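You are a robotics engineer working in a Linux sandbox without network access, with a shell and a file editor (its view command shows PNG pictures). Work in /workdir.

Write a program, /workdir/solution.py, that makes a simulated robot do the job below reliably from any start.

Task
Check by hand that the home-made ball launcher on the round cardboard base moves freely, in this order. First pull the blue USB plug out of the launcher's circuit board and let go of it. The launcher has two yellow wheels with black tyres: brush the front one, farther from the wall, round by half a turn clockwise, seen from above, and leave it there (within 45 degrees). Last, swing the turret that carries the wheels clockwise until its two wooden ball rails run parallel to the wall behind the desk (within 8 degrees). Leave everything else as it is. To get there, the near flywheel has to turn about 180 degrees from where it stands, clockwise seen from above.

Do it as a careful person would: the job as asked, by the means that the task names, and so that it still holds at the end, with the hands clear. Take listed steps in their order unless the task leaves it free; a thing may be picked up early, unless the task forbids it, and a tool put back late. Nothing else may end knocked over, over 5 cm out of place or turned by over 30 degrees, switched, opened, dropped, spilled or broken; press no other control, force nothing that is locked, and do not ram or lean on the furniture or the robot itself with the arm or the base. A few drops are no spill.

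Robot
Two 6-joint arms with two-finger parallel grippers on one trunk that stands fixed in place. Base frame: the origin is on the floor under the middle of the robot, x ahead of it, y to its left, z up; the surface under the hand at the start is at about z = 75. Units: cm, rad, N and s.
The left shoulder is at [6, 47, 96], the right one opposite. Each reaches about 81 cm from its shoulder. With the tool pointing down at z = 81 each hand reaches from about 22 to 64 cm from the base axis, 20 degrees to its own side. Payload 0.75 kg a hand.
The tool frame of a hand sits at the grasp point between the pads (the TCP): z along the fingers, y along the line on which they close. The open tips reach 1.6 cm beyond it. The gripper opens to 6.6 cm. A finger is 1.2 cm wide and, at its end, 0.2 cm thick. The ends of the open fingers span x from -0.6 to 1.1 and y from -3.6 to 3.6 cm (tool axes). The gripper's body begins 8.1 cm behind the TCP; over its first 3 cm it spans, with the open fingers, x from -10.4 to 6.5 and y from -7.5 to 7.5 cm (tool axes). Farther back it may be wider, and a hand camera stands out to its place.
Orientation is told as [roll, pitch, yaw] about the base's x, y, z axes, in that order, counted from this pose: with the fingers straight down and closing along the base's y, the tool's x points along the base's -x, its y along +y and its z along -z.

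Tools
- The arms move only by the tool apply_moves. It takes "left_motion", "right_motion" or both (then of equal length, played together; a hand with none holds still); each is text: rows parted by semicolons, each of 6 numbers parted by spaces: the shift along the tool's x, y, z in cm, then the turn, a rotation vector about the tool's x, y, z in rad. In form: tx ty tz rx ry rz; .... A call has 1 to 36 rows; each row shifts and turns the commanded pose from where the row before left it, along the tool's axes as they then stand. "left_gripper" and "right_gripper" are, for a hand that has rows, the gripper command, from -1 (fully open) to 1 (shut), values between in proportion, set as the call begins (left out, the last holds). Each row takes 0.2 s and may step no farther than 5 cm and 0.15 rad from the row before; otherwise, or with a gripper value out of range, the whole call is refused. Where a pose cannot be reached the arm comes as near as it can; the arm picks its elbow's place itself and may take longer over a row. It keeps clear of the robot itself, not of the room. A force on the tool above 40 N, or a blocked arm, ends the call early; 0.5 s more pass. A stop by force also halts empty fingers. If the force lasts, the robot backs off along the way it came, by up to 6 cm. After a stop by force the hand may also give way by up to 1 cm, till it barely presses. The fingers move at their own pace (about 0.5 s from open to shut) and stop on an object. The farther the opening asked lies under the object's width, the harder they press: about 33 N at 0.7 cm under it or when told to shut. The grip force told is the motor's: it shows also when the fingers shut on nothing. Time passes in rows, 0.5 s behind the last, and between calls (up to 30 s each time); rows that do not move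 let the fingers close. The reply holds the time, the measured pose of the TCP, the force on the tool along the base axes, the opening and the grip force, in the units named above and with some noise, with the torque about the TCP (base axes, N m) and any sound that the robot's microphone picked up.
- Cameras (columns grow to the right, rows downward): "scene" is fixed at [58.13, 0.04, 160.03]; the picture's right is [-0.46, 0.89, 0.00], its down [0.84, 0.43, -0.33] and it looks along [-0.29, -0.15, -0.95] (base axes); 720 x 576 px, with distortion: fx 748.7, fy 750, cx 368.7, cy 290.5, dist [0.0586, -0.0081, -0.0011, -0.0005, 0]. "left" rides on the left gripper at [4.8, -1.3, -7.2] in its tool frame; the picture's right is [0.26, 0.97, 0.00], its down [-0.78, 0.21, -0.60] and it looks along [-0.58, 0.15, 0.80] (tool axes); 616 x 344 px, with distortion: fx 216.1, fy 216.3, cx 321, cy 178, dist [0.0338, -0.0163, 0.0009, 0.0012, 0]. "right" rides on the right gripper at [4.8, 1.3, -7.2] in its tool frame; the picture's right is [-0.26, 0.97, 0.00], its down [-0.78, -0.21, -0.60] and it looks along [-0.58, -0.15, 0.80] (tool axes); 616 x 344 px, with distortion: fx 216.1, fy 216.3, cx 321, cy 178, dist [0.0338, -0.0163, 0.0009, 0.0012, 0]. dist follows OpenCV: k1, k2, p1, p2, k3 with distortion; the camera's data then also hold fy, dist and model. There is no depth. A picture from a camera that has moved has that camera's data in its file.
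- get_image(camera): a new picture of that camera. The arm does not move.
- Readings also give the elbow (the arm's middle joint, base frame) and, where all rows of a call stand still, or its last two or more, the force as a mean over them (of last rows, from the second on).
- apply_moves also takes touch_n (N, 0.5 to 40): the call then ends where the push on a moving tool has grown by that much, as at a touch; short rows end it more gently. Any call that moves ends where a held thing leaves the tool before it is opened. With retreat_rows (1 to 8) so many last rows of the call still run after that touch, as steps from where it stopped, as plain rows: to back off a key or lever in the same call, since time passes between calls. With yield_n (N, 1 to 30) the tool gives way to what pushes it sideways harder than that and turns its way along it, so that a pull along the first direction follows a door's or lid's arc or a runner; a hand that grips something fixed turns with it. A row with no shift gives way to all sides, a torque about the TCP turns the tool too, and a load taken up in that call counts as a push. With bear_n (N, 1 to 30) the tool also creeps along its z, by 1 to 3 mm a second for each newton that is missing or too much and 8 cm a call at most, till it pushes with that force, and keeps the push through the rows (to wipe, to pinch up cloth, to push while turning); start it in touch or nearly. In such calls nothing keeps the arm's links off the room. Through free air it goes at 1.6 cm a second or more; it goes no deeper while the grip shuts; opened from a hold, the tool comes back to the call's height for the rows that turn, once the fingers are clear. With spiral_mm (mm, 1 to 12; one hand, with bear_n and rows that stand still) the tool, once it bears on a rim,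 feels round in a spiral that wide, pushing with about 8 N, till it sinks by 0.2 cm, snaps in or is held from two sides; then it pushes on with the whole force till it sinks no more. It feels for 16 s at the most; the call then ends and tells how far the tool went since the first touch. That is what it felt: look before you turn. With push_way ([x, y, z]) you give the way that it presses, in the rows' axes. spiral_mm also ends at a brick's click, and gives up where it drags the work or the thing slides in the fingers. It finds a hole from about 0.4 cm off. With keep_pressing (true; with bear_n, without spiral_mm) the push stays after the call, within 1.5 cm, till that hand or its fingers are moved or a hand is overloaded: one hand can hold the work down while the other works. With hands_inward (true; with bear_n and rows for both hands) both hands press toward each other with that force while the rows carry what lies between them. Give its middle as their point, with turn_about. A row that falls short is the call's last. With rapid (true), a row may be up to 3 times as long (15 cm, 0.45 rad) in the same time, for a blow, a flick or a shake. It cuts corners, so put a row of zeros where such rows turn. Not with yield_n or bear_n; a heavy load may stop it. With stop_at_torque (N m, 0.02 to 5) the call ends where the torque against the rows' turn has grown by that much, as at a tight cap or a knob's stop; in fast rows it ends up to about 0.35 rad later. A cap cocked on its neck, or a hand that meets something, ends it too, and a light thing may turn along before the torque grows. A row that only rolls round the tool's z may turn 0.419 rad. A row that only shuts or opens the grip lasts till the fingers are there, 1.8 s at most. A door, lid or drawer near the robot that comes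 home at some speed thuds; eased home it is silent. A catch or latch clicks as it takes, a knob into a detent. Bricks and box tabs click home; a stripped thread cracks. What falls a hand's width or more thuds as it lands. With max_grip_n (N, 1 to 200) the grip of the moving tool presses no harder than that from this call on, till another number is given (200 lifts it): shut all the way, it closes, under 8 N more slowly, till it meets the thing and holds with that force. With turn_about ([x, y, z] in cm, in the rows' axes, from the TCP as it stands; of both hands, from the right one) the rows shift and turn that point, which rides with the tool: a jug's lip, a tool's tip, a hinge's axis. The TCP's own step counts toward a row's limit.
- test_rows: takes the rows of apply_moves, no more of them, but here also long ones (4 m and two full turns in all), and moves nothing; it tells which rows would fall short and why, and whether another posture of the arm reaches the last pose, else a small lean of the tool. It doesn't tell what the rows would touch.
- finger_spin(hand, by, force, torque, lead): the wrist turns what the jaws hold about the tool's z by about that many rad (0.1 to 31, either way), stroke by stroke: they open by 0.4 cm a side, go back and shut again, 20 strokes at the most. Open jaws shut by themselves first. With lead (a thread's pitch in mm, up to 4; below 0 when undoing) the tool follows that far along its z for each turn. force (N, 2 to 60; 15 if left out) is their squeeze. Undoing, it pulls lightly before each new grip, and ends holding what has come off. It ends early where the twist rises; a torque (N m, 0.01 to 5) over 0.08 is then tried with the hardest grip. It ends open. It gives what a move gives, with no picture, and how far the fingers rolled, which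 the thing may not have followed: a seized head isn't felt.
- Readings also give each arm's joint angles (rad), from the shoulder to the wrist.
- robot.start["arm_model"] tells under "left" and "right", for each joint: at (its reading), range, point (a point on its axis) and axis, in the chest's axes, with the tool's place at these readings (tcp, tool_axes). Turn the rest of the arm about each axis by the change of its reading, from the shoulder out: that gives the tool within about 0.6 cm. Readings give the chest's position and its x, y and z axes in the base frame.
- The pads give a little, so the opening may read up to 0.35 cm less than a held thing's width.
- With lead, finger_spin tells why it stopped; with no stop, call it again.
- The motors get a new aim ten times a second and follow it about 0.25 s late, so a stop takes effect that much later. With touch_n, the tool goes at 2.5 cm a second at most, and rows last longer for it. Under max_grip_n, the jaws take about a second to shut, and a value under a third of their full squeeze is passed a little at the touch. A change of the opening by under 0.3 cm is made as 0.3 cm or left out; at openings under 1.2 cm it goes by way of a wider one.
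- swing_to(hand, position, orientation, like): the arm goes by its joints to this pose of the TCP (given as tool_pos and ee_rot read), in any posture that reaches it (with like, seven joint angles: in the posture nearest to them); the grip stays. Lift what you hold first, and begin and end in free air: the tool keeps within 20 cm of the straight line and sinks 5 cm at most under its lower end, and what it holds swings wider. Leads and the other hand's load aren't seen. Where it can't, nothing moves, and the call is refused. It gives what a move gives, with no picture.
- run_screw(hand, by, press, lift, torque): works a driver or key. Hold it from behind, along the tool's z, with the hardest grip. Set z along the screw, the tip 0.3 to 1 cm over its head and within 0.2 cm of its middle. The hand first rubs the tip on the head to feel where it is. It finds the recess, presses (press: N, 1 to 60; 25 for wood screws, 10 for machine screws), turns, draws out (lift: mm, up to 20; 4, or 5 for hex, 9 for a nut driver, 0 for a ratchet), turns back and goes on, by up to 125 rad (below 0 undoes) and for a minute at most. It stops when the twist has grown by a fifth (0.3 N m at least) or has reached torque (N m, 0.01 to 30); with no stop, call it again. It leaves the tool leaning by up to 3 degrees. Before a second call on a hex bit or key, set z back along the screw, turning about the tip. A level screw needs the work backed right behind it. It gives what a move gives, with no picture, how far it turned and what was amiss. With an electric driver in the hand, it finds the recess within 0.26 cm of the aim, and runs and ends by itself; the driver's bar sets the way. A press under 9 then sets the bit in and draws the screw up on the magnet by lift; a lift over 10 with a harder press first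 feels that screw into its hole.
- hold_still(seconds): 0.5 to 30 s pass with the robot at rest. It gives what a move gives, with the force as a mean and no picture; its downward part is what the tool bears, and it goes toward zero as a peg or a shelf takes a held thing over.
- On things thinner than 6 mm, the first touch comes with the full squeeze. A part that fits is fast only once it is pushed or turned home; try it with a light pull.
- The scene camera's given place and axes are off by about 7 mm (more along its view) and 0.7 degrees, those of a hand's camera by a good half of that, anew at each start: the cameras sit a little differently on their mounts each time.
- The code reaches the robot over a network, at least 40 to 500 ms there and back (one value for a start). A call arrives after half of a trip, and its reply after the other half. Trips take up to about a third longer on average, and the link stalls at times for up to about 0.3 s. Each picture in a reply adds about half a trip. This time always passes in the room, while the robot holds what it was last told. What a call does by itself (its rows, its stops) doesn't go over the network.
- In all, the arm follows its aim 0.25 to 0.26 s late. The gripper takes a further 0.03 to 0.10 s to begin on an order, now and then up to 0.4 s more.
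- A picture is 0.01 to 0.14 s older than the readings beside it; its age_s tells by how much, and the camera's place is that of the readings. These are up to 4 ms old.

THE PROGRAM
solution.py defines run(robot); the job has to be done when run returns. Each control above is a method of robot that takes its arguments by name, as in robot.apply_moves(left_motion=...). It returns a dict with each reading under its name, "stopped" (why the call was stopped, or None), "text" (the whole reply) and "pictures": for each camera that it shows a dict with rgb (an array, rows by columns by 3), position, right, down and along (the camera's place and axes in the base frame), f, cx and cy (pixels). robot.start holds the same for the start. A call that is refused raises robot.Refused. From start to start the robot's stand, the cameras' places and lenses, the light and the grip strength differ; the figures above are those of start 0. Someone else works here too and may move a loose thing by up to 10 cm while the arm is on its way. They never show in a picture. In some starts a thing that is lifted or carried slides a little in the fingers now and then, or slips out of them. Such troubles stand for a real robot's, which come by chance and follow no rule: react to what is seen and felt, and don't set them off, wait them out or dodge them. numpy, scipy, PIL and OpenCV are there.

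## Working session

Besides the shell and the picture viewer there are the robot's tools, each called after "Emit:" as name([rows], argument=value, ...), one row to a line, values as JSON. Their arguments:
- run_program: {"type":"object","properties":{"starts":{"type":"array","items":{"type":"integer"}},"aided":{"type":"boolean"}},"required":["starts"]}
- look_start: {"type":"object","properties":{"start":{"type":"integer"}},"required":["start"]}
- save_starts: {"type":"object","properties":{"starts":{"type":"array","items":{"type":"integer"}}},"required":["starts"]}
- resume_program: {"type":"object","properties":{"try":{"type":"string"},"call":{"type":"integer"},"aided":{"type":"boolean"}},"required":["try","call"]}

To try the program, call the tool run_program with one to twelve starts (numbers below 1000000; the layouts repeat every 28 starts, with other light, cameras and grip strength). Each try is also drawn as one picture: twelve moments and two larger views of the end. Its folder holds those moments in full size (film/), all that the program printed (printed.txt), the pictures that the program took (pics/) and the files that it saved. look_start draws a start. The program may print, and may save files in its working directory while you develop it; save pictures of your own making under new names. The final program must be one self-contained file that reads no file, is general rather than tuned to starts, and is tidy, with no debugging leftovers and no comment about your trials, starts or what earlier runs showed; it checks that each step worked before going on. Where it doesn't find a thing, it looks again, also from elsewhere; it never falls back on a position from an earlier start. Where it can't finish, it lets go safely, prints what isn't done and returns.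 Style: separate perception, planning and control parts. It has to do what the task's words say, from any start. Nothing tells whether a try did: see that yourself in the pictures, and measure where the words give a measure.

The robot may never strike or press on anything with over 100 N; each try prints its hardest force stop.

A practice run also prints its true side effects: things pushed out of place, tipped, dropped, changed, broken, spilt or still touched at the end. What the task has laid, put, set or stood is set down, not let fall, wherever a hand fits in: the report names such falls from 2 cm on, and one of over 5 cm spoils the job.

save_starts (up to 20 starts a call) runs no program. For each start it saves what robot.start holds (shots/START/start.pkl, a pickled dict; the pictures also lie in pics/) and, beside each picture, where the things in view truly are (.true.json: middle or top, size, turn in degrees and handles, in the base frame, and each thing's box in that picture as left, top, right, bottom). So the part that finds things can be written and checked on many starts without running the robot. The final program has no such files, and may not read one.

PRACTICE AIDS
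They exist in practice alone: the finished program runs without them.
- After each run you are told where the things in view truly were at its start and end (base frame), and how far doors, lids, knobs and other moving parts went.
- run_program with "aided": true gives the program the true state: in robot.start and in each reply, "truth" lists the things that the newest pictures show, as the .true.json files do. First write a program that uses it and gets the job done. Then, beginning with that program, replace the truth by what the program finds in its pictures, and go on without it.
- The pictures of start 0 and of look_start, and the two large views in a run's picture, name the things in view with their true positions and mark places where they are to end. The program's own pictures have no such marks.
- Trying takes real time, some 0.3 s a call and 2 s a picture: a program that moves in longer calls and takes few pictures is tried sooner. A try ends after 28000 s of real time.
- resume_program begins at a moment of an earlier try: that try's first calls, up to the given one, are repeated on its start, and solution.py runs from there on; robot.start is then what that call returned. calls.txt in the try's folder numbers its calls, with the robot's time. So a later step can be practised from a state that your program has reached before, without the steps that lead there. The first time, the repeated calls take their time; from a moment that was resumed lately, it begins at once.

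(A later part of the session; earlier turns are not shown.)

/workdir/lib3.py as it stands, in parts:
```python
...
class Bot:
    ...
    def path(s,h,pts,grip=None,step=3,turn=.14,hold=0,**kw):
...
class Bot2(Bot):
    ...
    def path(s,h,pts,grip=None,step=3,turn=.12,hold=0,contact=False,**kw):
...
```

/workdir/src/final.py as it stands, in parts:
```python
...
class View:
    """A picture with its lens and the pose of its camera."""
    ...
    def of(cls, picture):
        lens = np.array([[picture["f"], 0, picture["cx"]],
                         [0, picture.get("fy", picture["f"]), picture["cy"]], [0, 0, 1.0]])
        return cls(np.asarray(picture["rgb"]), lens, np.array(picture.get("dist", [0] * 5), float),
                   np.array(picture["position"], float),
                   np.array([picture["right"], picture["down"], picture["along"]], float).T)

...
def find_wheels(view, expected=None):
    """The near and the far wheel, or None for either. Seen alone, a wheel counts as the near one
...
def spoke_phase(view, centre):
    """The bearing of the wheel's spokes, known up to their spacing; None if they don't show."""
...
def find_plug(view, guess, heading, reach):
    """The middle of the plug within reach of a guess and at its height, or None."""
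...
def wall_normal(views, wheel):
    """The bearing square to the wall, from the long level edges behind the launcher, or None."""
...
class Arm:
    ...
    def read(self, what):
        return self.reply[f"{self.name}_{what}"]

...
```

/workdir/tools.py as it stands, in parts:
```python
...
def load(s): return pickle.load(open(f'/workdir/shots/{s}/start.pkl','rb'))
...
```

```bash
cd /workdir && cp src/final.py src/final_v4.py && cat > t_tidy.py <<'E'
import ast,re,sys,glob,json,warnings,cv2,random
import numpy as np
sys.path.insert(0,'src')
src=open('src/final.py').read(); tree=ast.parse(src)
names=set()
for n in ast.walk(tree):
    if isinstance(n,(ast.FunctionDef,ast.ClassDef)): names.add(n.name)
    if isinstance(n,ast.Name) and isinstance(n.ctx,ast.Store): names.add(n.id)
    if isinstance(n,ast.alias): names.add(n.asname or n.name)
    if isinstance(n,ast.arg): names.add(n.arg)
    if isinstance(n,ast.Attribute) and isinstance(n.ctx,ast.Store): names.add(n.attr)
print('used once:',[k for k in sorted(names) if len(re.findall(r'\b'+k+r'\b',src))<2])
print('longest line',max(map(len,src.splitlines())))
import final as F
warnings.simplefilter('error')
fs=glob.glob('runs/02[5678]*/pics/*.png'); random.seed(1); random.shuffle(fs)
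bad={}
def test(v,tag):
    for name,f in (('wheels',lambda:F.find_wheels(v,np.array([50,0,90.]))),('phase',lambda:F.spoke_phase(v,np.array([50,0,90.]))),
              ('plug',lambda:F.find_plug(v,np.array([48,-5,76.]),0,3.5)),('wall',lambda:F.wall_normal([v],np.array([50,0,90.])))):
        try: f()
        except Exception as e: bad.setdefault((name,repr(e)[:80]),[]).append(tag)
rng=np.random.default_rng(0)
for k,f in enumerate(fs[:500]):
    p=json.load(open(f[:-3]+'json')); p['rgb']=cv2.imread(f)[:,:,::-1].copy()
    v=F.View.of(p); test(v,f)
    if k<8:
        for tag,im in (('black',0*p['rgb']),('white',0*p['rgb']+255),('noise',rng.integers(0,256,p['rgb'].shape).astype(np.uint8)),('yellow',(0*p['rgb']+np.array([220,200,20])).astype(np.uint8))):
            test(F.replace(v,rgb=im),tag)
for k,v in bad.items(): print(k,len(v),v[:3])
print('done',len(fs))
E
time python t_tidy.py
```

```text
used once: ['run']
longest line 116
done 883Exception ignored in: <_io.FileIO name='runs/028_start22/pics/120_scene.json' mode='rb' closefd=True>
Traceback (most recent call last):
  File "/workdir/t_tidy.py", line 25, in <module>
    p=json.load(open(f[:-3]+'json')); p['rgb']=cv2.imread(f)[:,:,::-1].copy()
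ResourceWarning: unclosed file <_io.TextIOWrapper name='runs/028_start22/pics/120_scene.json' mode='r' encoding='UTF-8'>
Exception ignored in: <_io.FileIO name='runs/026_start10/pics/013_left.json' mode='rb' closefd=True>
Traceback (most recent call last):
  File "/workdir/t_tidy.py", line 25, in <module>
    p=json.load(open(f[:-3]+'json')); p['rgb']=cv2.imread(f)[:,:,::-1].copy()
ResourceWarning: unclosed file <_io.TextIOWrapper name='runs/026_start10/pics/013_left.json' mode='r' encoding='UTF-8'>
Exception ignored in: <_io.FileIO name='runs/025_start4/pics/099_right.json' mode='rb' closefd=True>
Traceback (most recent call last):
  File "/workdir/t_tidy.py", line 25, in <module>
    p=json.load(open(f[:-3]+'json')); p['rgb']=cv2.imread(f)[:,:,::-1].copy()
ResourceWarning: unclosed file <_io.TextIOWrapper name='runs/025_start4/pics/099_right.json' mode='r' encoding='UTF-8'>
Exception ignored in: <_io.FileIO name='runs/028_start22/pics/240_right.json' mode='rb' closefd=True>
Traceback (most recent call last):
  File "/workdir/t_tidy.py", line 25, in <module>
    p=json.load(open(f[:-3]+'json')); p['rgb']=cv2.imread(f)[:,:,::-1].copy()
ResourceWarning: unclosed file <_io.TextIOWrapper name='runs/028_start22/pics/240_right.json' mode='r' encoding='UTF-8'>
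Exception ignored in: <_io.FileIO name='runs/026_start19/pics/144_left.json' mode='rb' closefd=True>
Traceback (most recent call last):
  File "/workdir/t_tidy.py", line 25, in <module>
    p=json.load(open(f[:-3]+'json')); p['rgb']=cv2.imread(f)[:,:,::-1].copy()
ResourceWarning: unclosed file <_io.TextIOWrapper name='runs/026_start19/pics/144_left.json' mode='r' encoding='UTF-8'>
Exception ignored in: <_io.FileIO name='runs/028_start0/pics/104_right.json' mode='rb' closefd=True>
Traceback (most recent call last):
  File "/workdir/t_tidy.py", line 25, in <module>
    p=json.load(open(f[:-3]+'json')); p['rgb']=cv2.imread(f)[:,:,::-1].copy()
ResourceWarning: unclosed file <_io.TextIOWrapper name='runs/028_start0/pics/104_right.json' mode='r' encoding='UTF-8'>
Exception ignored in: <_io.FileIO name='runs/027_start21/pics/031_left.json' mode='rb' closefd=True>
Traceback (most recent call last):
  File "/workdir/t_tidy.py", line 25, in <module>
    p=json.load(open(f[:-3]+'json')); p['rgb']=cv2.imread(f)[:,:,::-1].copy()
ResourceWarning: unclosed file <_io.TextIOWrapper name='runs/027_start21/pics/031_left.json' mode='r' encoding='UTF-8'>
Exception ignored in: <_io.FileIO name='runs/026_start14/pics/064_right.json' mode='rb' closefd=True>
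Traceback (most recent call last):
  File "/workdir/t_tidy.py", line 25, in <module>
    p=json.load(open(f[:-3]+'json')); p['rgb']=cv2.imread(f)[:,:,::-1].copy()
ResourceWarning: unclosed file <_io.TextIOWrapper name='runs/026_start14/pics/064_right.json' mode='r' encoding='UTF-8'>
Exception ignored in: <_io.FileIO name='runs/026_start18/pics/050_right.json' mode='rb' closefd=True>
Traceback (most recent call last):
  File "/workdir/t_tidy.py", line 25, in <module>
    p=json.load(open(f[:-3]+'json')); p['rgb']=cv2.imread(f)[:,:,::-1].copy()
ResourceWarning: unclosed file <_io.TextIOWrapper name='runs/026_start18/pics/050_right.json' mode='r' encoding='UTF-8'>
Exception ignored in: <_io.FileIO name='runs/028_start22/pics/040_right.json' mode='rb' closefd=True>
Traceback (most recent call last):
  File "/workdir/t_tidy.py", line 25, in <module>
    p=json.load(open(f[:-3]+'json')); p['rgb']=cv2.imread(f)[:,:,::-1].copy()
ResourceWarning: unclosed file <_io.TextIOWrapper name='runs/028_start22/pics/040_right.json' mode='r' encoding='UTF-8'>
Exception ignored in: <_io.FileIO name='runs/027_start21/pics/010_left.json' mode='rb' closefd=True>
Traceback (most recent call last):
  File "/workdir/t_tidy.py", line 25, in <module>
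    p=json.load(open(f[:-3]+'json')); p['rgb']=cv2.imread(f)[:,:,::-1].copy()
ResourceWarning: unclosed file <_io.TextIOWrapper name='runs/027_start21/pics/010_left.json' mode='r' encoding='UTF-8'>
Exception ignored in: <_io.FileIO name='runs/025_start7/pics/010_left.json' mode='rb' closefd=True>
Traceback (most recent call last):
  File "/workdir/t_tidy.py", line 25, in <module>
    p=json.load(open(f[:-3]+'json')); p['rgb']=cv2.imread(f)[:,:,::-1].copy()
ResourceWarning: unclosed file <_io.TextIOWrapper name='runs/025_start7/pics/010_left.json' mode='r' encoding='UTF-8'>
Exception ignored in: <_io.FileIO name='runs/027_start2/pics/200_left.json' mode='rb' closefd=True>
Traceback (most recent call last):
  File "/workdir/t_tidy.py", line 25, in <module>
    p=json.load(open(f[:-3]+'json')); p['rgb']=cv2.imread(f)[:,:,::-1].copy()
ResourceWarning: unclosed file <_io.TextIOWrapper name='runs/027_start2/pics/200_left.json' mode='r' encoding='UTF-8'>
Exception ignored in: <_io.FileIO name='runs/026_start10/pics/096_right.json' mode='rb' closefd=True>
Traceback (most recent call last):
  File "/workdir/t_tidy.py", line 25, in <module>
    p=json.load(open(f[:-3]+'json')); p['rgb']=cv2.imread(f)[:,:,::-1].copy()
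ResourceWarning: unclosed file <_io.TextIOWrapper name='runs/026_start10/pics/096_right.json' mode='r' encoding='UTF-8'>
Exception ignored in: <_io.FileIO name='runs/028_start0/pics/121_scene.json' mode='rb' closefd=True>
Traceback (most recent call last):
  File "/workdir/t_tidy.py", line 25, in <module>
    p=json.load(open(f[:-3]+'json')); p['rgb']=cv2.imread(f)[:,:,::-1].copy()
ResourceWarning: unclosed file <_io.TextIOWrapper name='runs/028_start0/pics/121_scene.json' mode='r' encoding='UTF-8'>
Exception ignored in: <_io.FileIO name='runs/028_start22/pics/084_left.json' mode='rb' closefd=True>
Traceback (most recent call last):
  File "/workdir/t_tidy.py", line 25, in <module>
    p=json.load(open(f[:-3]+'json')); p['rgb']=cv2.imread(f)[:,:,::-1].copy()
ResourceWarning: unclosed file <_io.TextIOWrapper name='runs/028_start22/pics/084_left.json' mode='r' encoding='UTF-8'>
Exception ignored in: <_io.FileIO name='runs/026_start17/pics/015_left.json' mode='rb' closefd=True>
Traceback (most recent call last):
  File "/workdir/t_tidy.py", line 25, in <module>
    p=json.load(open(f[:-3]+'json')); p['rgb']=cv2.imread(f)[:,:,::-1].copy()
ResourceWarning: unclosed file <_io.TextIOWrapper name='runs/026_start17/pics/015_left.json' mode='r' encoding='UTF-8'>
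Exception ignored in: <_io.FileIO name='runs/026_start14/pics/102_right.json' mode='rb' closefd=True>
Traceback (most recent call last):
  File "/workdir/t_tidy.py", line 25, in <module>
    p=json.load(open(f[:-3]+'json')); p['rgb']=cv2.imread(f)[:,:,::-1].copy()
ResourceWarning: unclosed file <_io.TextIOWrapper name='runs/026_start14/pics/102_right.json' mode='r' encoding='UTF-8'>
Exception ignored in: <_io.FileIO name='runs/025_start4/pics/109_right.json' mode='rb' closefd=True>
Traceback (most recent call last):
  File "/workdir/t_tidy.py", line 25, in <module>
    p=json.load(open(f[:-3]+'json')); p['rgb']=cv2.imread(f)[:,:,::-1].copy()
ResourceWarning: unclosed file <_io.TextIOWrapper name='runs/025_start4/pics/109_right.json' mode='r' encoding='UTF-8'>
Exception ignored in: <_io.FileIO name='runs/028_start22/pics/222_right.json' mode='rb' closefd=True>
Traceback (most recent call last):
  File "/workdir/t_tidy.py", line 25, in <module>
    p=json.load(open(f[:-3]+'json')); p['rgb']=cv2.imread(f)[:,:,::-1].copy()
ResourceWarning: unclosed file <_io.TextIOWrapper name='runs/028_start22/pics/222_right.json' mode='r' encoding='UTF-8'>
Exception ignored in: <_io.FileIO name='runs/025_start6/pics/027_right.json' mode='rb' closefd=True>
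Traceback (most recent call last):
  File "/workdir/t_tidy.py", line 25, in <module>
    p=json.load(open(f[:-3]+'json')); p['rgb']=cv2.imread(f)[:,:,::-1].copy()
ResourceWarning: unclosed file <_io.TextIOWrapper name='runs/025_start6/pics/027_right.json' mode='r' encoding='UTF-8'>
Exception ignored in: <_io.FileIO name='runs/025_start7/pics/007_scene.json' mode='rb' closefd=True>
Traceback (most recent call last):
  File "/workdir/t_tidy.py", line 25, in <module>
    p=json.load(open(f[:-3]+'json')); p['rgb']=cv2.imread(f)[:,:,::-1].copy()
ResourceWarning: unclosed file <_io.TextIOWrapper name='runs/025_start7/pics/007_scene.json' mode='r' encoding='UTF-8'>
Exception ignored in: <_io.FileIO name='runs/026_start13/pics/082_left.json' mode='rb' closefd=True>
Traceback (most recent call last):
  File "/workdir/t_tidy.py", line 25, in <module>
    p=json.load(open(f[:-3]+'json')); p['rgb']=cv2.imread(f)[:,:,::-1].copy()
ResourceWarning: unclosed file <_io.TextIOWrapper name='runs/026_start13/pics/082_left.json' mode='r' encoding='UTF-8'>
Exception ignored in: <_io.FileIO name='runs/026_start19/pics/032_scene.json' mode='rb' closefd=True>
Traceback (most recent call last):
  File "/workdir/t_tidy.py", line 25, in <module>
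    p=json.load(open(f[:-3]+'json')); p['rgb']=cv2.imread(f)[:,:,::-1].copy()
ResourceWarning: unclosed file <_io.TextIOWrapper name='runs/026_start19/pics/032_scene.json' mode='r' encoding='UTF-8'>
Exception ignored in: <_io.FileIO name='runs/028_start21/pics/084_scene.json' mode='rb' closefd=True>
Traceback (most recent call last):
  File "/workdir/t_tidy.py", line 25, in <module>
    p=json.load(open(f[:-3]+'json')); p['rgb']=cv2.imread(f)[:,:,::-1].copy()
ResourceWarning: unclosed file <_io.TextIOWrapper name='runs/028_start21/pics/084_scene.json' mode='r' encoding='UTF-8'>
Exception ignored in: <_io.FileIO name='runs/026_start9/pics/065_right.json' mode='rb' closefd=True>
Traceback (most recent call last):
  File "/workdir/t_tidy.py", line 25, in <module>
    p=json.load(open(f[:-3]+'json')); p['rgb']=cv2.imread(f)[:,:,::-1].copy()
ResourceWarning: unclosed file <_io.TextIOWrapper name='runs/026_start9/pics/065_right.json' mode='r' encoding='UTF-8'>
Exception ignored in: <_io.FileIO name='runs/026_start14/pics/083_right.json' mode='rb' closefd=True>
Traceback (most recent call last):
  File "/workdir/t_tidy.py", line 25, in <module>
    p=json.load(open(f[:-3]+'json')); p['rgb']=cv2.imread(f)[:,:,::-1].copy()
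ResourceWarning: unclosed file <_io.TextIOWrapper name='runs/026_start14/pics/083_right.json' mode='r' encoding='UTF-8'>
Exception ignored in: <_io.FileIO name='runs/027_start0/pics/079_left.json' mode='rb' closefd=True>
Traceback (most recent call last):
  File "/workdir/t_tidy.py", line 25, in <module>
    p=json.load(open(f[:-3]+'json')); p['rgb']=cv2.imread(f)[:,:,::-1].copy()
ResourceWarning: unclosed file <_io.TextIOWrapper name='runs/027_start0/pics/079_left.json' mode='r' encoding='UTF-8'>
Exception ignored in: <_io.FileIO name='runs/026_start20/pics/015_left.json' mode='rb' closefd=True>
Traceback (most recent call last):
  File "/workdir/t_tidy.py", line 25, in <module>
    p=json.load(open(f[:-3]+'json')); p['rgb']=cv2.imread(f)[:,:,::-1].copy()
ResourceWarning: unclosed file <_io.TextIOWrapper name='runs/026_start20/pics/015_left.json' mode='r' encoding='UTF-8'>
Exception ignored in: <_io.FileIO name='runs/026_start14/pics/121_right.json' mode='rb' closefd=True>
Traceback (most recent call last):
  File "/workdir/t_tidy.py", line 25, in <module>
    p=json.load(open(f[:-3]+'json')); p['rgb']=cv2.imread(f)[:,:,::-1].copy()
ResourceWarning: unclosed file <_io.TextIOWrapper name='runs/026_start14/pics/121_right.json' mode='r' encoding='UTF-8'>
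Exception ignored in: <_io.FileIO name='runs/028_start0/pics/152_right.json' mode='rb' closefd=True>
Traceback (most recent call last):
  File "/workdir/t_tidy.py", line 25, in <module>
    p=json.load(open(f[:-3]+'json')); p['rgb']=cv2.imread(f)[:,:,::-1].copy()
ResourceWarning: unclosed file <_io.TextIOWrapper name='runs/028_start0/pics/152_right.json' mode='r' encoding='UTF-8'>
Exception ignored in: <_io.FileIO name='runs/026_start16/pics/068_right.json' mode='rb' closefd=True>
Traceback (most recent call last):
  File "/workdir/t_tidy.py", line 25, in <module>
    p=json.load(open(f[:-3]+'json')); p['rgb']=cv2.imread(f)[:,:,::-1].copy()
ResourceWarning: unclosed file <_io.TextIOWrapper name='runs/026_start16/pics/068_right.json' mode='r' encoding='UTF-8'>
Exception ignored in: <_io.FileIO name='runs/027_start0/pics/113_left.json' mode='rb' closefd=True>
Traceback (most recent call last):
  File "/workdir/t_tidy.py", line 25, in <module>
    p=json.load(open(f[:-3]+'json')); p['rgb']=cv2.imread(f)[:,:,::-1].copy()
ResourceWarning: unclosed file <_io.TextIOWrapper name='runs/027_start0/pics/113_left.json' mode='r' encoding='UTF-8'>
Exception ignored in: <_io.FileIO name='runs/025_start7/pics/000_left.json' mode='rb' closefd=True>
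Traceback (most recent call last):
  File "/workdir/t_tidy.py", line 25, in <module>
    p=json.load(open(f[:-3]+'json')); p['rgb']=cv2.imread(f)[:,:,::-1].copy()
ResourceWarning: unclosed file <_io.TextIOWrapper name='runs/025_start7/pics/000_left.json' mode='r' encoding='UTF-8'>
Exception ignored in: <_io.FileIO name='runs/025_start8/pics/108_left.json' mode='rb' closefd=True>
Traceback (most recent call last):
  File "/workdir/t_tidy.py", line 25, in <module>
    p=json.load(open(f[:-3]+'json')); p['rgb']=cv2.imread(f)[:,:,::-1].copy()
ResourceWarning: unclosed file <_io.TextIOWrapper name='runs/025_start8/pics/108_left.json' mode='r' encoding='UTF-8'>
Exception ignored in: <_io.FileIO name='runs/026_start12/pics/025_right.json' mode='rb' closefd=True>
Traceback (most recent call last):
  File "/workdir/t_tidy.py", line 25, in <module>
    p=json.load(open(f[:-3]+'json')); p['rgb']=cv2.imread(f)[:,:,::-1].copy()
ResourceWarning: unclosed file <_io.TextIOWrapper name='runs/026_start12/pics/025_right.json' mode='r' encoding='UTF-8'>
Exception ignored in: <_io.FileIO name='runs/026_start11/pics/015_left.json' mode='rb' closefd=True>
Traceback (most recent call last):
  File "/workdir/t_tidy.py", line 25, in <module>
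    p=json.load(open(f[:-3]+'json')); p['rgb']=cv2.imread(f)[:,:,::-1].copy()
ResourceWarning: unclosed file <_io.TextIOWrapper name='runs/026_start11/pics/015_left.json' mode='r' encoding='UTF-8'>
Exception ignored in: <_io.FileIO name='runs/026_start12/pics/018_left.json' mode='rb' closefd=True>
Traceback (most recent call last):
  File "/workdir/t_tidy.py", line 25, in <module>
    p=json.load(open(f[:-3]+'json')); p['rgb']=cv2.imread(f)[:,:,::-1].copy()
ResourceWarning: unclosed file <_io.TextIOWrapper name='runs/026_start12/pics/018_left.json' mode='r' encoding='UTF-8'>
Exception ignored in: <_io.FileIO name='runs/026_start20/pics/007_scene.json' mode='rb' closefd=True>
Traceback (most recent call last):
  File "/workdir/t_tidy.py", line 25, in <module>
    p=json.load(open(f[:-3]+'json')); p['rgb']=cv2.imread(f)[:,:,::-1].copy()
ResourceWarning: unclosed file <_io.TextIOWrapper name='runs/026_start20/pics/007_scene.json' mode='r' encoding='UTF-8'>
< truncated lines 196-2306 >
...' mode='rb' closefd=True>
Traceback (most recent call last):
  File "/workdir/t_tidy.py", line 25, in <module>
    p=json.load(open(f[:-3]+'json')); p['rgb']=cv2.imread(f)[:,:,::-1].copy()
ResourceWarning: unclosed file <_io.TextIOWrapper name='runs/028_start22/pics/010_left.json' mode='r' encoding='UTF-8'>
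Exception ignored in: <_io.FileIO name='runs/028_start0/pics/034_right.json' mode='rb' closefd=True>
Traceback (most recent call last):
  File "/workdir/t_tidy.py", line 25, in <module>
    p=json.load(open(f[:-3]+'json')); p['rgb']=cv2.imread(f)[:,:,::-1].copy()
ResourceWarning: unclosed file <_io.TextIOWrapper name='runs/028_start0/pics/034_right.json' mode='r' encoding='UTF-8'>
Exception ignored in: <_io.FileIO name='runs/027_start0/pics/097_left.json' mode='rb' closefd=True>
Traceback (most recent call last):
  File "/workdir/t_tidy.py", line 25, in <module>
    p=json.load(open(f[:-3]+'json')); p['rgb']=cv2.imread(f)[:,:,::-1].copy()
ResourceWarning: unclosed file <_io.TextIOWrapper name='runs/027_start0/pics/097_left.json' mode='r' encoding='UTF-8'>
Exception ignored in: <_io.FileIO name='runs/026_start9/pics/128_right.json' mode='rb' closefd=True>
Traceback (most recent call last):
  File "/workdir/t_tidy.py", line 25, in <module>
    p=json.load(open(f[:-3]+'json')); p['rgb']=cv2.imread(f)[:,:,::-1].copy()
ResourceWarning: unclosed file <_io.TextIOWrapper name='runs/026_start9/pics/128_right.json' mode='r' encoding='UTF-8'>
Exception ignored in: <_io.FileIO name='runs/028_start0/pics/046_scene.json' mode='rb' closefd=True>
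Traceback (most recent call last):
  File "/workdir/t_tidy.py", line 25, in <module>
    p=json.load(open(f[:-3]+'json')); p['rgb']=cv2.imread(f)[:,:,::-1].copy()
ResourceWarning: unclosed file <_io.TextIOWrapper name='runs/028_start0/pics/046_scene.json' mode='r' encoding='UTF-8'>
Exception ignored in: <_io.FileIO name='runs/026_start16/pics/143_right.json' mode='rb' closefd=True>
Traceback (most recent call last):
  File "/workdir/t_tidy.py", line 25, in <module>
    p=json.load(open(f[:-3]+'json')); p['rgb']=cv2.imread(f)[:,:,::-1].copy()
ResourceWarning: unclosed file <_io.TextIOWrapper name='runs/026_start16/pics/143_right.json' mode='r' encoding='UTF-8'>
Exception ignored in: <_io.FileIO name='runs/026_start19/pics/160_right.json' mode='rb' closefd=True>
Traceback (most recent call last):
  File "/workdir/t_tidy.py", line 25, in <module>
    p=json.load(open(f[:-3]+'json')); p['rgb']=cv2.imread(f)[:,:,::-1].copy()
ResourceWarning: unclosed file <_io.TextIOWrapper name='runs/026_start19/pics/160_right.json' mode='r' encoding='UTF-8'>
Exception ignored in: <_io.FileIO name='runs/026_start15/pics/008_scene.json' mode='rb' closefd=True>
Traceback (most recent call last):
  File "/workdir/t_tidy.py", line 25, in <module>
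    p=json.load(open(f[:-3]+'json')); p['rgb']=cv2.imread(f)[:,:,::-1].copy()
ResourceWarning: unclosed file <_io.TextIOWrapper name='runs/026_start15/pics/008_scene.json' mode='r' encoding='UTF-8'>
Exception ignored in: <_io.FileIO name='runs/025_start7/pics/022_right.json' mode='rb' closefd=True>
Traceback (most recent call last):
  File "/workdir/t_tidy.py", line 25, in <module>
    p=json.load(open(f[:-3]+'json')); p['rgb']=cv2.imread(f)[:,:,::-1].copy()
ResourceWarning: unclosed file <_io.TextIOWrapper name='runs/025_start7/pics/022_right.json' mode='r' encoding='UTF-8'>
Exception ignored in: <_io.FileIO name='runs/026_start9/pics/067_right.json' mode='rb' closefd=True>
Traceback (most recent call last):
  File "/workdir/t_tidy.py", line 25, in <module>
    p=json.load(open(f[:-3]+'json')); p['rgb']=cv2.imread(f)[:,:,::-1].copy()
ResourceWarning: unclosed file <_io.TextIOWrapper name='runs/026_start9/pics/067_right.json' mode='r' encoding='UTF-8'>
Exception ignored in: <_io.FileIO name='runs/028_start22/pics/141_right.json' mode='rb' closefd=True>
Traceback (most recent call last):
  File "/workdir/t_tidy.py", line 25, in <module>
    p=json.load(open(f[:-3]+'json')); p['rgb']=cv2.imread(f)[:,:,::-1].copy()
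ResourceWarning: unclosed file <_io.TextIOWrapper name='runs/028_start22/pics/141_right.json' mode='r' encoding='UTF-8'>
Exception ignored in: <_io.FileIO name='runs/027_start2/pics/169_left.json' mode='rb' closefd=True>
Traceback (most recent call last):
  File "/workdir/t_tidy.py", line 25, in <module>
    p=json.load(open(f[:-3]+'json')); p['rgb']=cv2.imread(f)[:,:,::-1].copy()
ResourceWarning: unclosed file <_io.TextIOWrapper name='runs/027_start2/pics/169_left.json' mode='r' encoding='UTF-8'>
Exception ignored in: <_io.FileIO name='runs/027_start2/pics/042_scene.json' mode='rb' closefd=True>
Traceback (most recent call last):
  File "/workdir/t_tidy.py", line 25, in <module>
    p=json.load(open(f[:-3]+'json')); p['rgb']=cv2.imread(f)[:,:,::-1].copy()
ResourceWarning: unclosed file <_io.TextIOWrapper name='runs/027_start2/pics/042_scene.json' mode='r' encoding='UTF-8'>
Exception ignored in: <_io.FileIO name='runs/025_start4/pics/077_right.json' mode='rb' closefd=True>
Traceback (most recent call last):
  File "/workdir/t_tidy.py", line 25, in <module>
    p=json.load(open(f[:-3]+'json')); p['rgb']=cv2.imread(f)[:,:,::-1].copy()
ResourceWarning: unclosed file <_io.TextIOWrapper name='runs/025_start4/pics/077_right.json' mode='r' encoding='UTF-8'>
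Exception ignored in: <_io.FileIO name='runs/026_start19/pics/081_right.json' mode='rb' closefd=True>
Traceback (most recent call last):
  File "/workdir/t_tidy.py", line 25, in <module>
    p=json.load(open(f[:-3]+'json')); p['rgb']=cv2.imread(f)[:,:,::-1].copy()
ResourceWarning: unclosed file <_io.TextIOWrapper name='runs/026_start19/pics/081_right.json' mode='r' encoding='UTF-8'>
Exception ignored in: <_io.FileIO name='runs/026_start14/pics/017_left.json' mode='rb' closefd=True>
Traceback (most recent call last):
  File "/workdir/t_tidy.py", line 25, in <module>
    p=json.load(open(f[:-3]+'json')); p['rgb']=cv2.imread(f)[:,:,::-1].copy()
ResourceWarning: unclosed file <_io.TextIOWrapper name='runs/026_start14/pics/017_left.json' mode='r' encoding='UTF-8'>
Exception ignored in: <_io.FileIO name='runs/028_start22/pics/089_left.json' mode='rb' closefd=True>
Traceback (most recent call last):
  File "/workdir/t_tidy.py", line 25, in <module>
    p=json.load(open(f[:-3]+'json')); p['rgb']=cv2.imread(f)[:,:,::-1].copy()
ResourceWarning: unclosed file <_io.TextIOWrapper name='runs/028_start22/pics/089_left.json' mode='r' encoding='UTF-8'>
Exception ignored in: <_io.FileIO name='runs/026_start16/pics/015_left.json' mode='rb' closefd=True>
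Traceback (most recent call last):
  File "/workdir/t_tidy.py", line 25, in <module>
    p=json.load(open(f[:-3]+'json')); p['rgb']=cv2.imread(f)[:,:,::-1].copy()
ResourceWarning: unclosed file <_io.TextIOWrapper name='runs/026_start16/pics/015_left.json' mode='r' encoding='UTF-8'>
Exception ignored in: <_io.FileIO name='runs/025_start5/pics/000_scene.json' mode='rb' closefd=True>
Traceback (most recent call last):
  File "/workdir/t_tidy.py", line 25, in <module>
    p=json.load(open(f[:-3]+'json')); p['rgb']=cv2.imread(f)[:,:,::-1].copy()
ResourceWarning: unclosed file <_io.TextIOWrapper name='runs/025_start5/pics/000_scene.json' mode='r' encoding='UTF-8'>
Exception ignored in: <_io.FileIO name='runs/026_start18/pics/017_left.json' mode='rb' closefd=True>
Traceback (most recent call last):
  File "/workdir/t_tidy.py", line 25, in <module>
    p=json.load(open(f[:-3]+'json')); p['rgb']=cv2.imread(f)[:,:,::-1].copy()
ResourceWarning: unclosed file <_io.TextIOWrapper name='runs/026_start18/pics/017_left.json' mode='r' encoding='UTF-8'>
Exception ignored in: <_io.FileIO name='runs/028_start21/pics/053_right.json' mode='rb' closefd=True>
Traceback (most recent call last):
  File "/workdir/t_tidy.py", line 25, in <module>
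    p=json.load(open(f[:-3]+'json')); p['rgb']=cv2.imread(f)[:,:,::-1].copy()
ResourceWarning: unclosed file <_io.TextIOWrapper name='runs/028_start21/pics/053_right.json' mode='r' encoding='UTF-8'>
Exception ignored in: <_io.FileIO name='runs/028_start0/pics/049_right.json' mode='rb' closefd=True>
Traceback (most recent call last):
  File "/workdir/t_tidy.py", line 25, in <module>
    p=json.load(open(f[:-3]+'json')); p['rgb']=cv2.imread(f)[:,:,::-1].copy()
ResourceWarning: unclosed file <_io.TextIOWrapper name='runs/028_start0/pics/049_right.json' mode='r' encoding='UTF-8'>
Exception ignored in: <_io.FileIO name='runs/027_start21/pics/035_scene.json' mode='rb' closefd=True>
Traceback (most recent call last):
  File "/workdir/t_tidy.py", line 25, in <module>
    p=json.load(open(f[:-3]+'json')); p['rgb']=cv2.imread(f)[:,:,::-1].copy()
ResourceWarning: unclosed file <_io.TextIOWrapper name='runs/027_start21/pics/035_scene.json' mode='r' encoding='UTF-8'>
Exception ignored in: <_io.FileIO name='runs/028_start0/pics/027_scene.json' mode='rb' closefd=True>
Traceback (most recent call last):
  File "/workdir/t_tidy.py", line 25, in <module>
    p=json.load(open(f[:-3]+'json')); p['rgb']=cv2.imread(f)[:,:,::-1].copy()
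ResourceWarning: unclosed file <_io.TextIOWrapper name='runs/028_start0/pics/027_scene.json' mode='r' encoding='UTF-8'>
Exception ignored in: <_io.FileIO name='runs/025_start4/pics/051_right.json' mode='rb' closefd=True>
Traceback (most recent call last):
  File "/workdir/t_tidy.py", line 25, in <module>
    p=json.load(open(f[:-3]+'json')); p['rgb']=cv2.imread(f)[:,:,::-1].copy()
ResourceWarning: unclosed file <_io.TextIOWrapper name='runs/025_start4/pics/051_right.json' mode='r' encoding='UTF-8'>
Exception ignored in: <_io.FileIO name='runs/028_start22/pics/099_scene.json' mode='rb' closefd=True>
Traceback (most recent call last):
  File "/workdir/t_tidy.py", line 25, in <module>
    p=json.load(open(f[:-3]+'json')); p['rgb']=cv2.imread(f)[:,:,::-1].copy()
ResourceWarning: unclosed file <_io.TextIOWrapper name='runs/028_start22/pics/099_scene.json' mode='r' encoding='UTF-8'>
Exception ignored in: <_io.FileIO name='runs/027_start2/pics/099_right.json' mode='rb' closefd=True>
Traceback (most recent call last):
  File "/workdir/t_tidy.py", line 25, in <module>
    p=json.load(open(f[:-3]+'json')); p['rgb']=cv2.imread(f)[:,:,::-1].copy()
ResourceWarning: unclosed file <_io.TextIOWrapper name='runs/027_start2/pics/099_right.json' mode='r' encoding='UTF-8'>
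Exception ignored in: <_io.FileIO name='runs/026_start13/pics/000_left.json' mode='rb' closefd=True>
Traceback (most recent call last):
  File "/workdir/t_tidy.py", line 25, in <module>
    p=json.load(open(f[:-3]+'json')); p['rgb']=cv2.imread(f)[:,:,::-1].copy()
ResourceWarning: unclosed file <_io.TextIOWrapper name='runs/026_start13/pics/000_left.json' mode='r' encoding='UTF-8'>
Exception ignored in: <_io.FileIO name='runs/027_start21/pics/025_scene.json' mode='rb' closefd=True>
Traceback (most recent call last):
  File "/workdir/t_tidy.py", line 25, in <module>
    p=json.load(open(f[:-3]+'json')); p['rgb']=cv2.imread(f)[:,:,::-1].copy()
ResourceWarning: unclosed file <_io.TextIOWrapper name='runs/027_start21/pics/025_scene.json' mode='r' encoding='UTF-8'>
Exception ignored in: <_io.FileIO name='runs/028_start21/pics/091_left.json' mode='rb' closefd=True>
Traceback (most recent call last):
  File "/workdir/t_tidy.py", line 25, in <module>
    p=json.load(open(f[:-3]+'json')); p['rgb']=cv2.imread(f)[:,:,::-1].copy()
ResourceWarning: unclosed file <_io.TextIOWrapper name='runs/028_start21/pics/091_left.json' mode='r' encoding='UTF-8'>
Exception ignored in: <_io.FileIO name='runs/025_start5/pics/152_right.json' mode='rb' closefd=True>
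Traceback (most recent call last):
  File "/workdir/t_tidy.py", line 25, in <module>
    p=json.load(open(f[:-3]+'json')); p['rgb']=cv2.imread(f)[:,:,::-1].copy()
ResourceWarning: unclosed file <_io.TextIOWrapper name='runs/025_start5/pics/152_right.json' mode='r' encoding='UTF-8'>
Exception ignored in: <_io.FileIO name='runs/025_start6/pics/067_right.json' mode='rb' closefd=True>
Traceback (most recent call last):
  File "/workdir/t_tidy.py", line 25, in <module>
    p=json.load(open(f[:-3]+'json')); p['rgb']=cv2.imread(f)[:,:,::-1].copy()
ResourceWarning: unclosed file <_io.TextIOWrapper name='runs/025_start6/pics/067_right.json' mode='r' encoding='UTF-8'>
Exception ignored in: <_io.FileIO name='runs/027_start0/pics/088_left.json' mode='rb' closefd=True>
Traceback (most recent call last):
  File "/workdir/t_tidy.py", line 25, in <module>
    p=json.load(open(f[:-3]+'json')); p['rgb']=cv2.imread(f)[:,:,::-1].copy()
ResourceWarning: unclosed file <_io.TextIOWrapper name='runs/027_start0/pics/088_left.json' mode='r' encoding='UTF-8'>
Exception ignored in: <_io.FileIO name='runs/025_start4/pics/024_right.json' mode='rb' closefd=True>
Traceback (most recent call last):
  File "/workdir/t_tidy.py", line 25, in <module>
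    p=json.load(open(f[:-3]+'json')); p['rgb']=cv2.imread(f)[:,:,::-1].copy()
ResourceWarning: unclosed file <_io.TextIOWrapper name='runs/025_start4/pics/024_right.json' mode='r' encoding='UTF-8'>
Exception ignored in: <_io.FileIO name='runs/026_start16/pics/087_right.json' mode='rb' closefd=True>
Traceback (most recent call last):
  File "/workdir/t_tidy.py", line 25, in <module>
    p=json.load(open(f[:-3]+'json')); p['rgb']=cv2.imread(f)[:,:,::-1].copy()
ResourceWarning: unclosed file <_io.TextIOWrapper name='runs/026_start16/pics/087_right.json' mode='r' encoding='UTF-8'>
Exception ignored in: <_io.FileIO name='runs/026_start12/pics/042_scene.json' mode='rb' closefd=True>
Traceback (most recent call last):
  File "/workdir/t_tidy.py", line 25, in <module>
    p=json.load(open(f[:-3]+'json')); p['rgb']=cv2.imread(f)[:,:,::-1].copy()
ResourceWarning: unclosed file <_io.TextIOWrapper name='runs/026_start12/pics/042_scene.json' mode='r' encoding='UTF-8'>
Exception ignored in: <_io.FileIO name='runs/028_start21/pics/018_left.json' mode='rb' closefd=True>
Traceback (most recent call last):
  File "/workdir/t_tidy.py", line 25, in <module>
    p=json.load(open(f[:-3]+'json')); p['rgb']=cv2.imread(f)[:,:,::-1].copy()
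ResourceWarning: unclosed file <_io.TextIOWrapper name='runs/028_start21/pics/018_left.json' mode='r' encoding='UTF-8'>
Exception ignored in: <_io.FileIO name='runs/025_start4/pics/000_right.json' mode='rb' closefd=True>
Traceback (most recent call last):
  File "/workdir/t_tidy.py", line 25, in <module>
    p=json.load(open(f[:-3]+'json')); p['rgb']=cv2.imread(f)[:,:,::-1].copy()
ResourceWarning: unclosed file <_io.TextIOWrapper name='runs/025_start4/pics/000_right.json' mode='r' encoding='UTF-8'>
Exception ignored in: <_io.FileIO name='runs/027_start2/pics/064_right.json' mode='rb' closefd=True>
Traceback (most recent call last):
  File "/workdir/t_tidy.py", line 25, in <module>
    p=json.load(open(f[:-3]+'json')); p['rgb']=cv2.imread(f)[:,:,::-1].copy()
ResourceWarning: unclosed file <_io.TextIOWrapper name='runs/027_start2/pics/064_right.json' mode='r' encoding='UTF-8'>

real	0m50.180s
user	0m48.281s
sys	0m0.822s
```

```bash
cd /workdir && cp src/final.py solution.py && grep -nE "truth|pickle|open\(|TAP|inject" solution.py; echo "grep rc $?"
```

```text
grep rc 1
```

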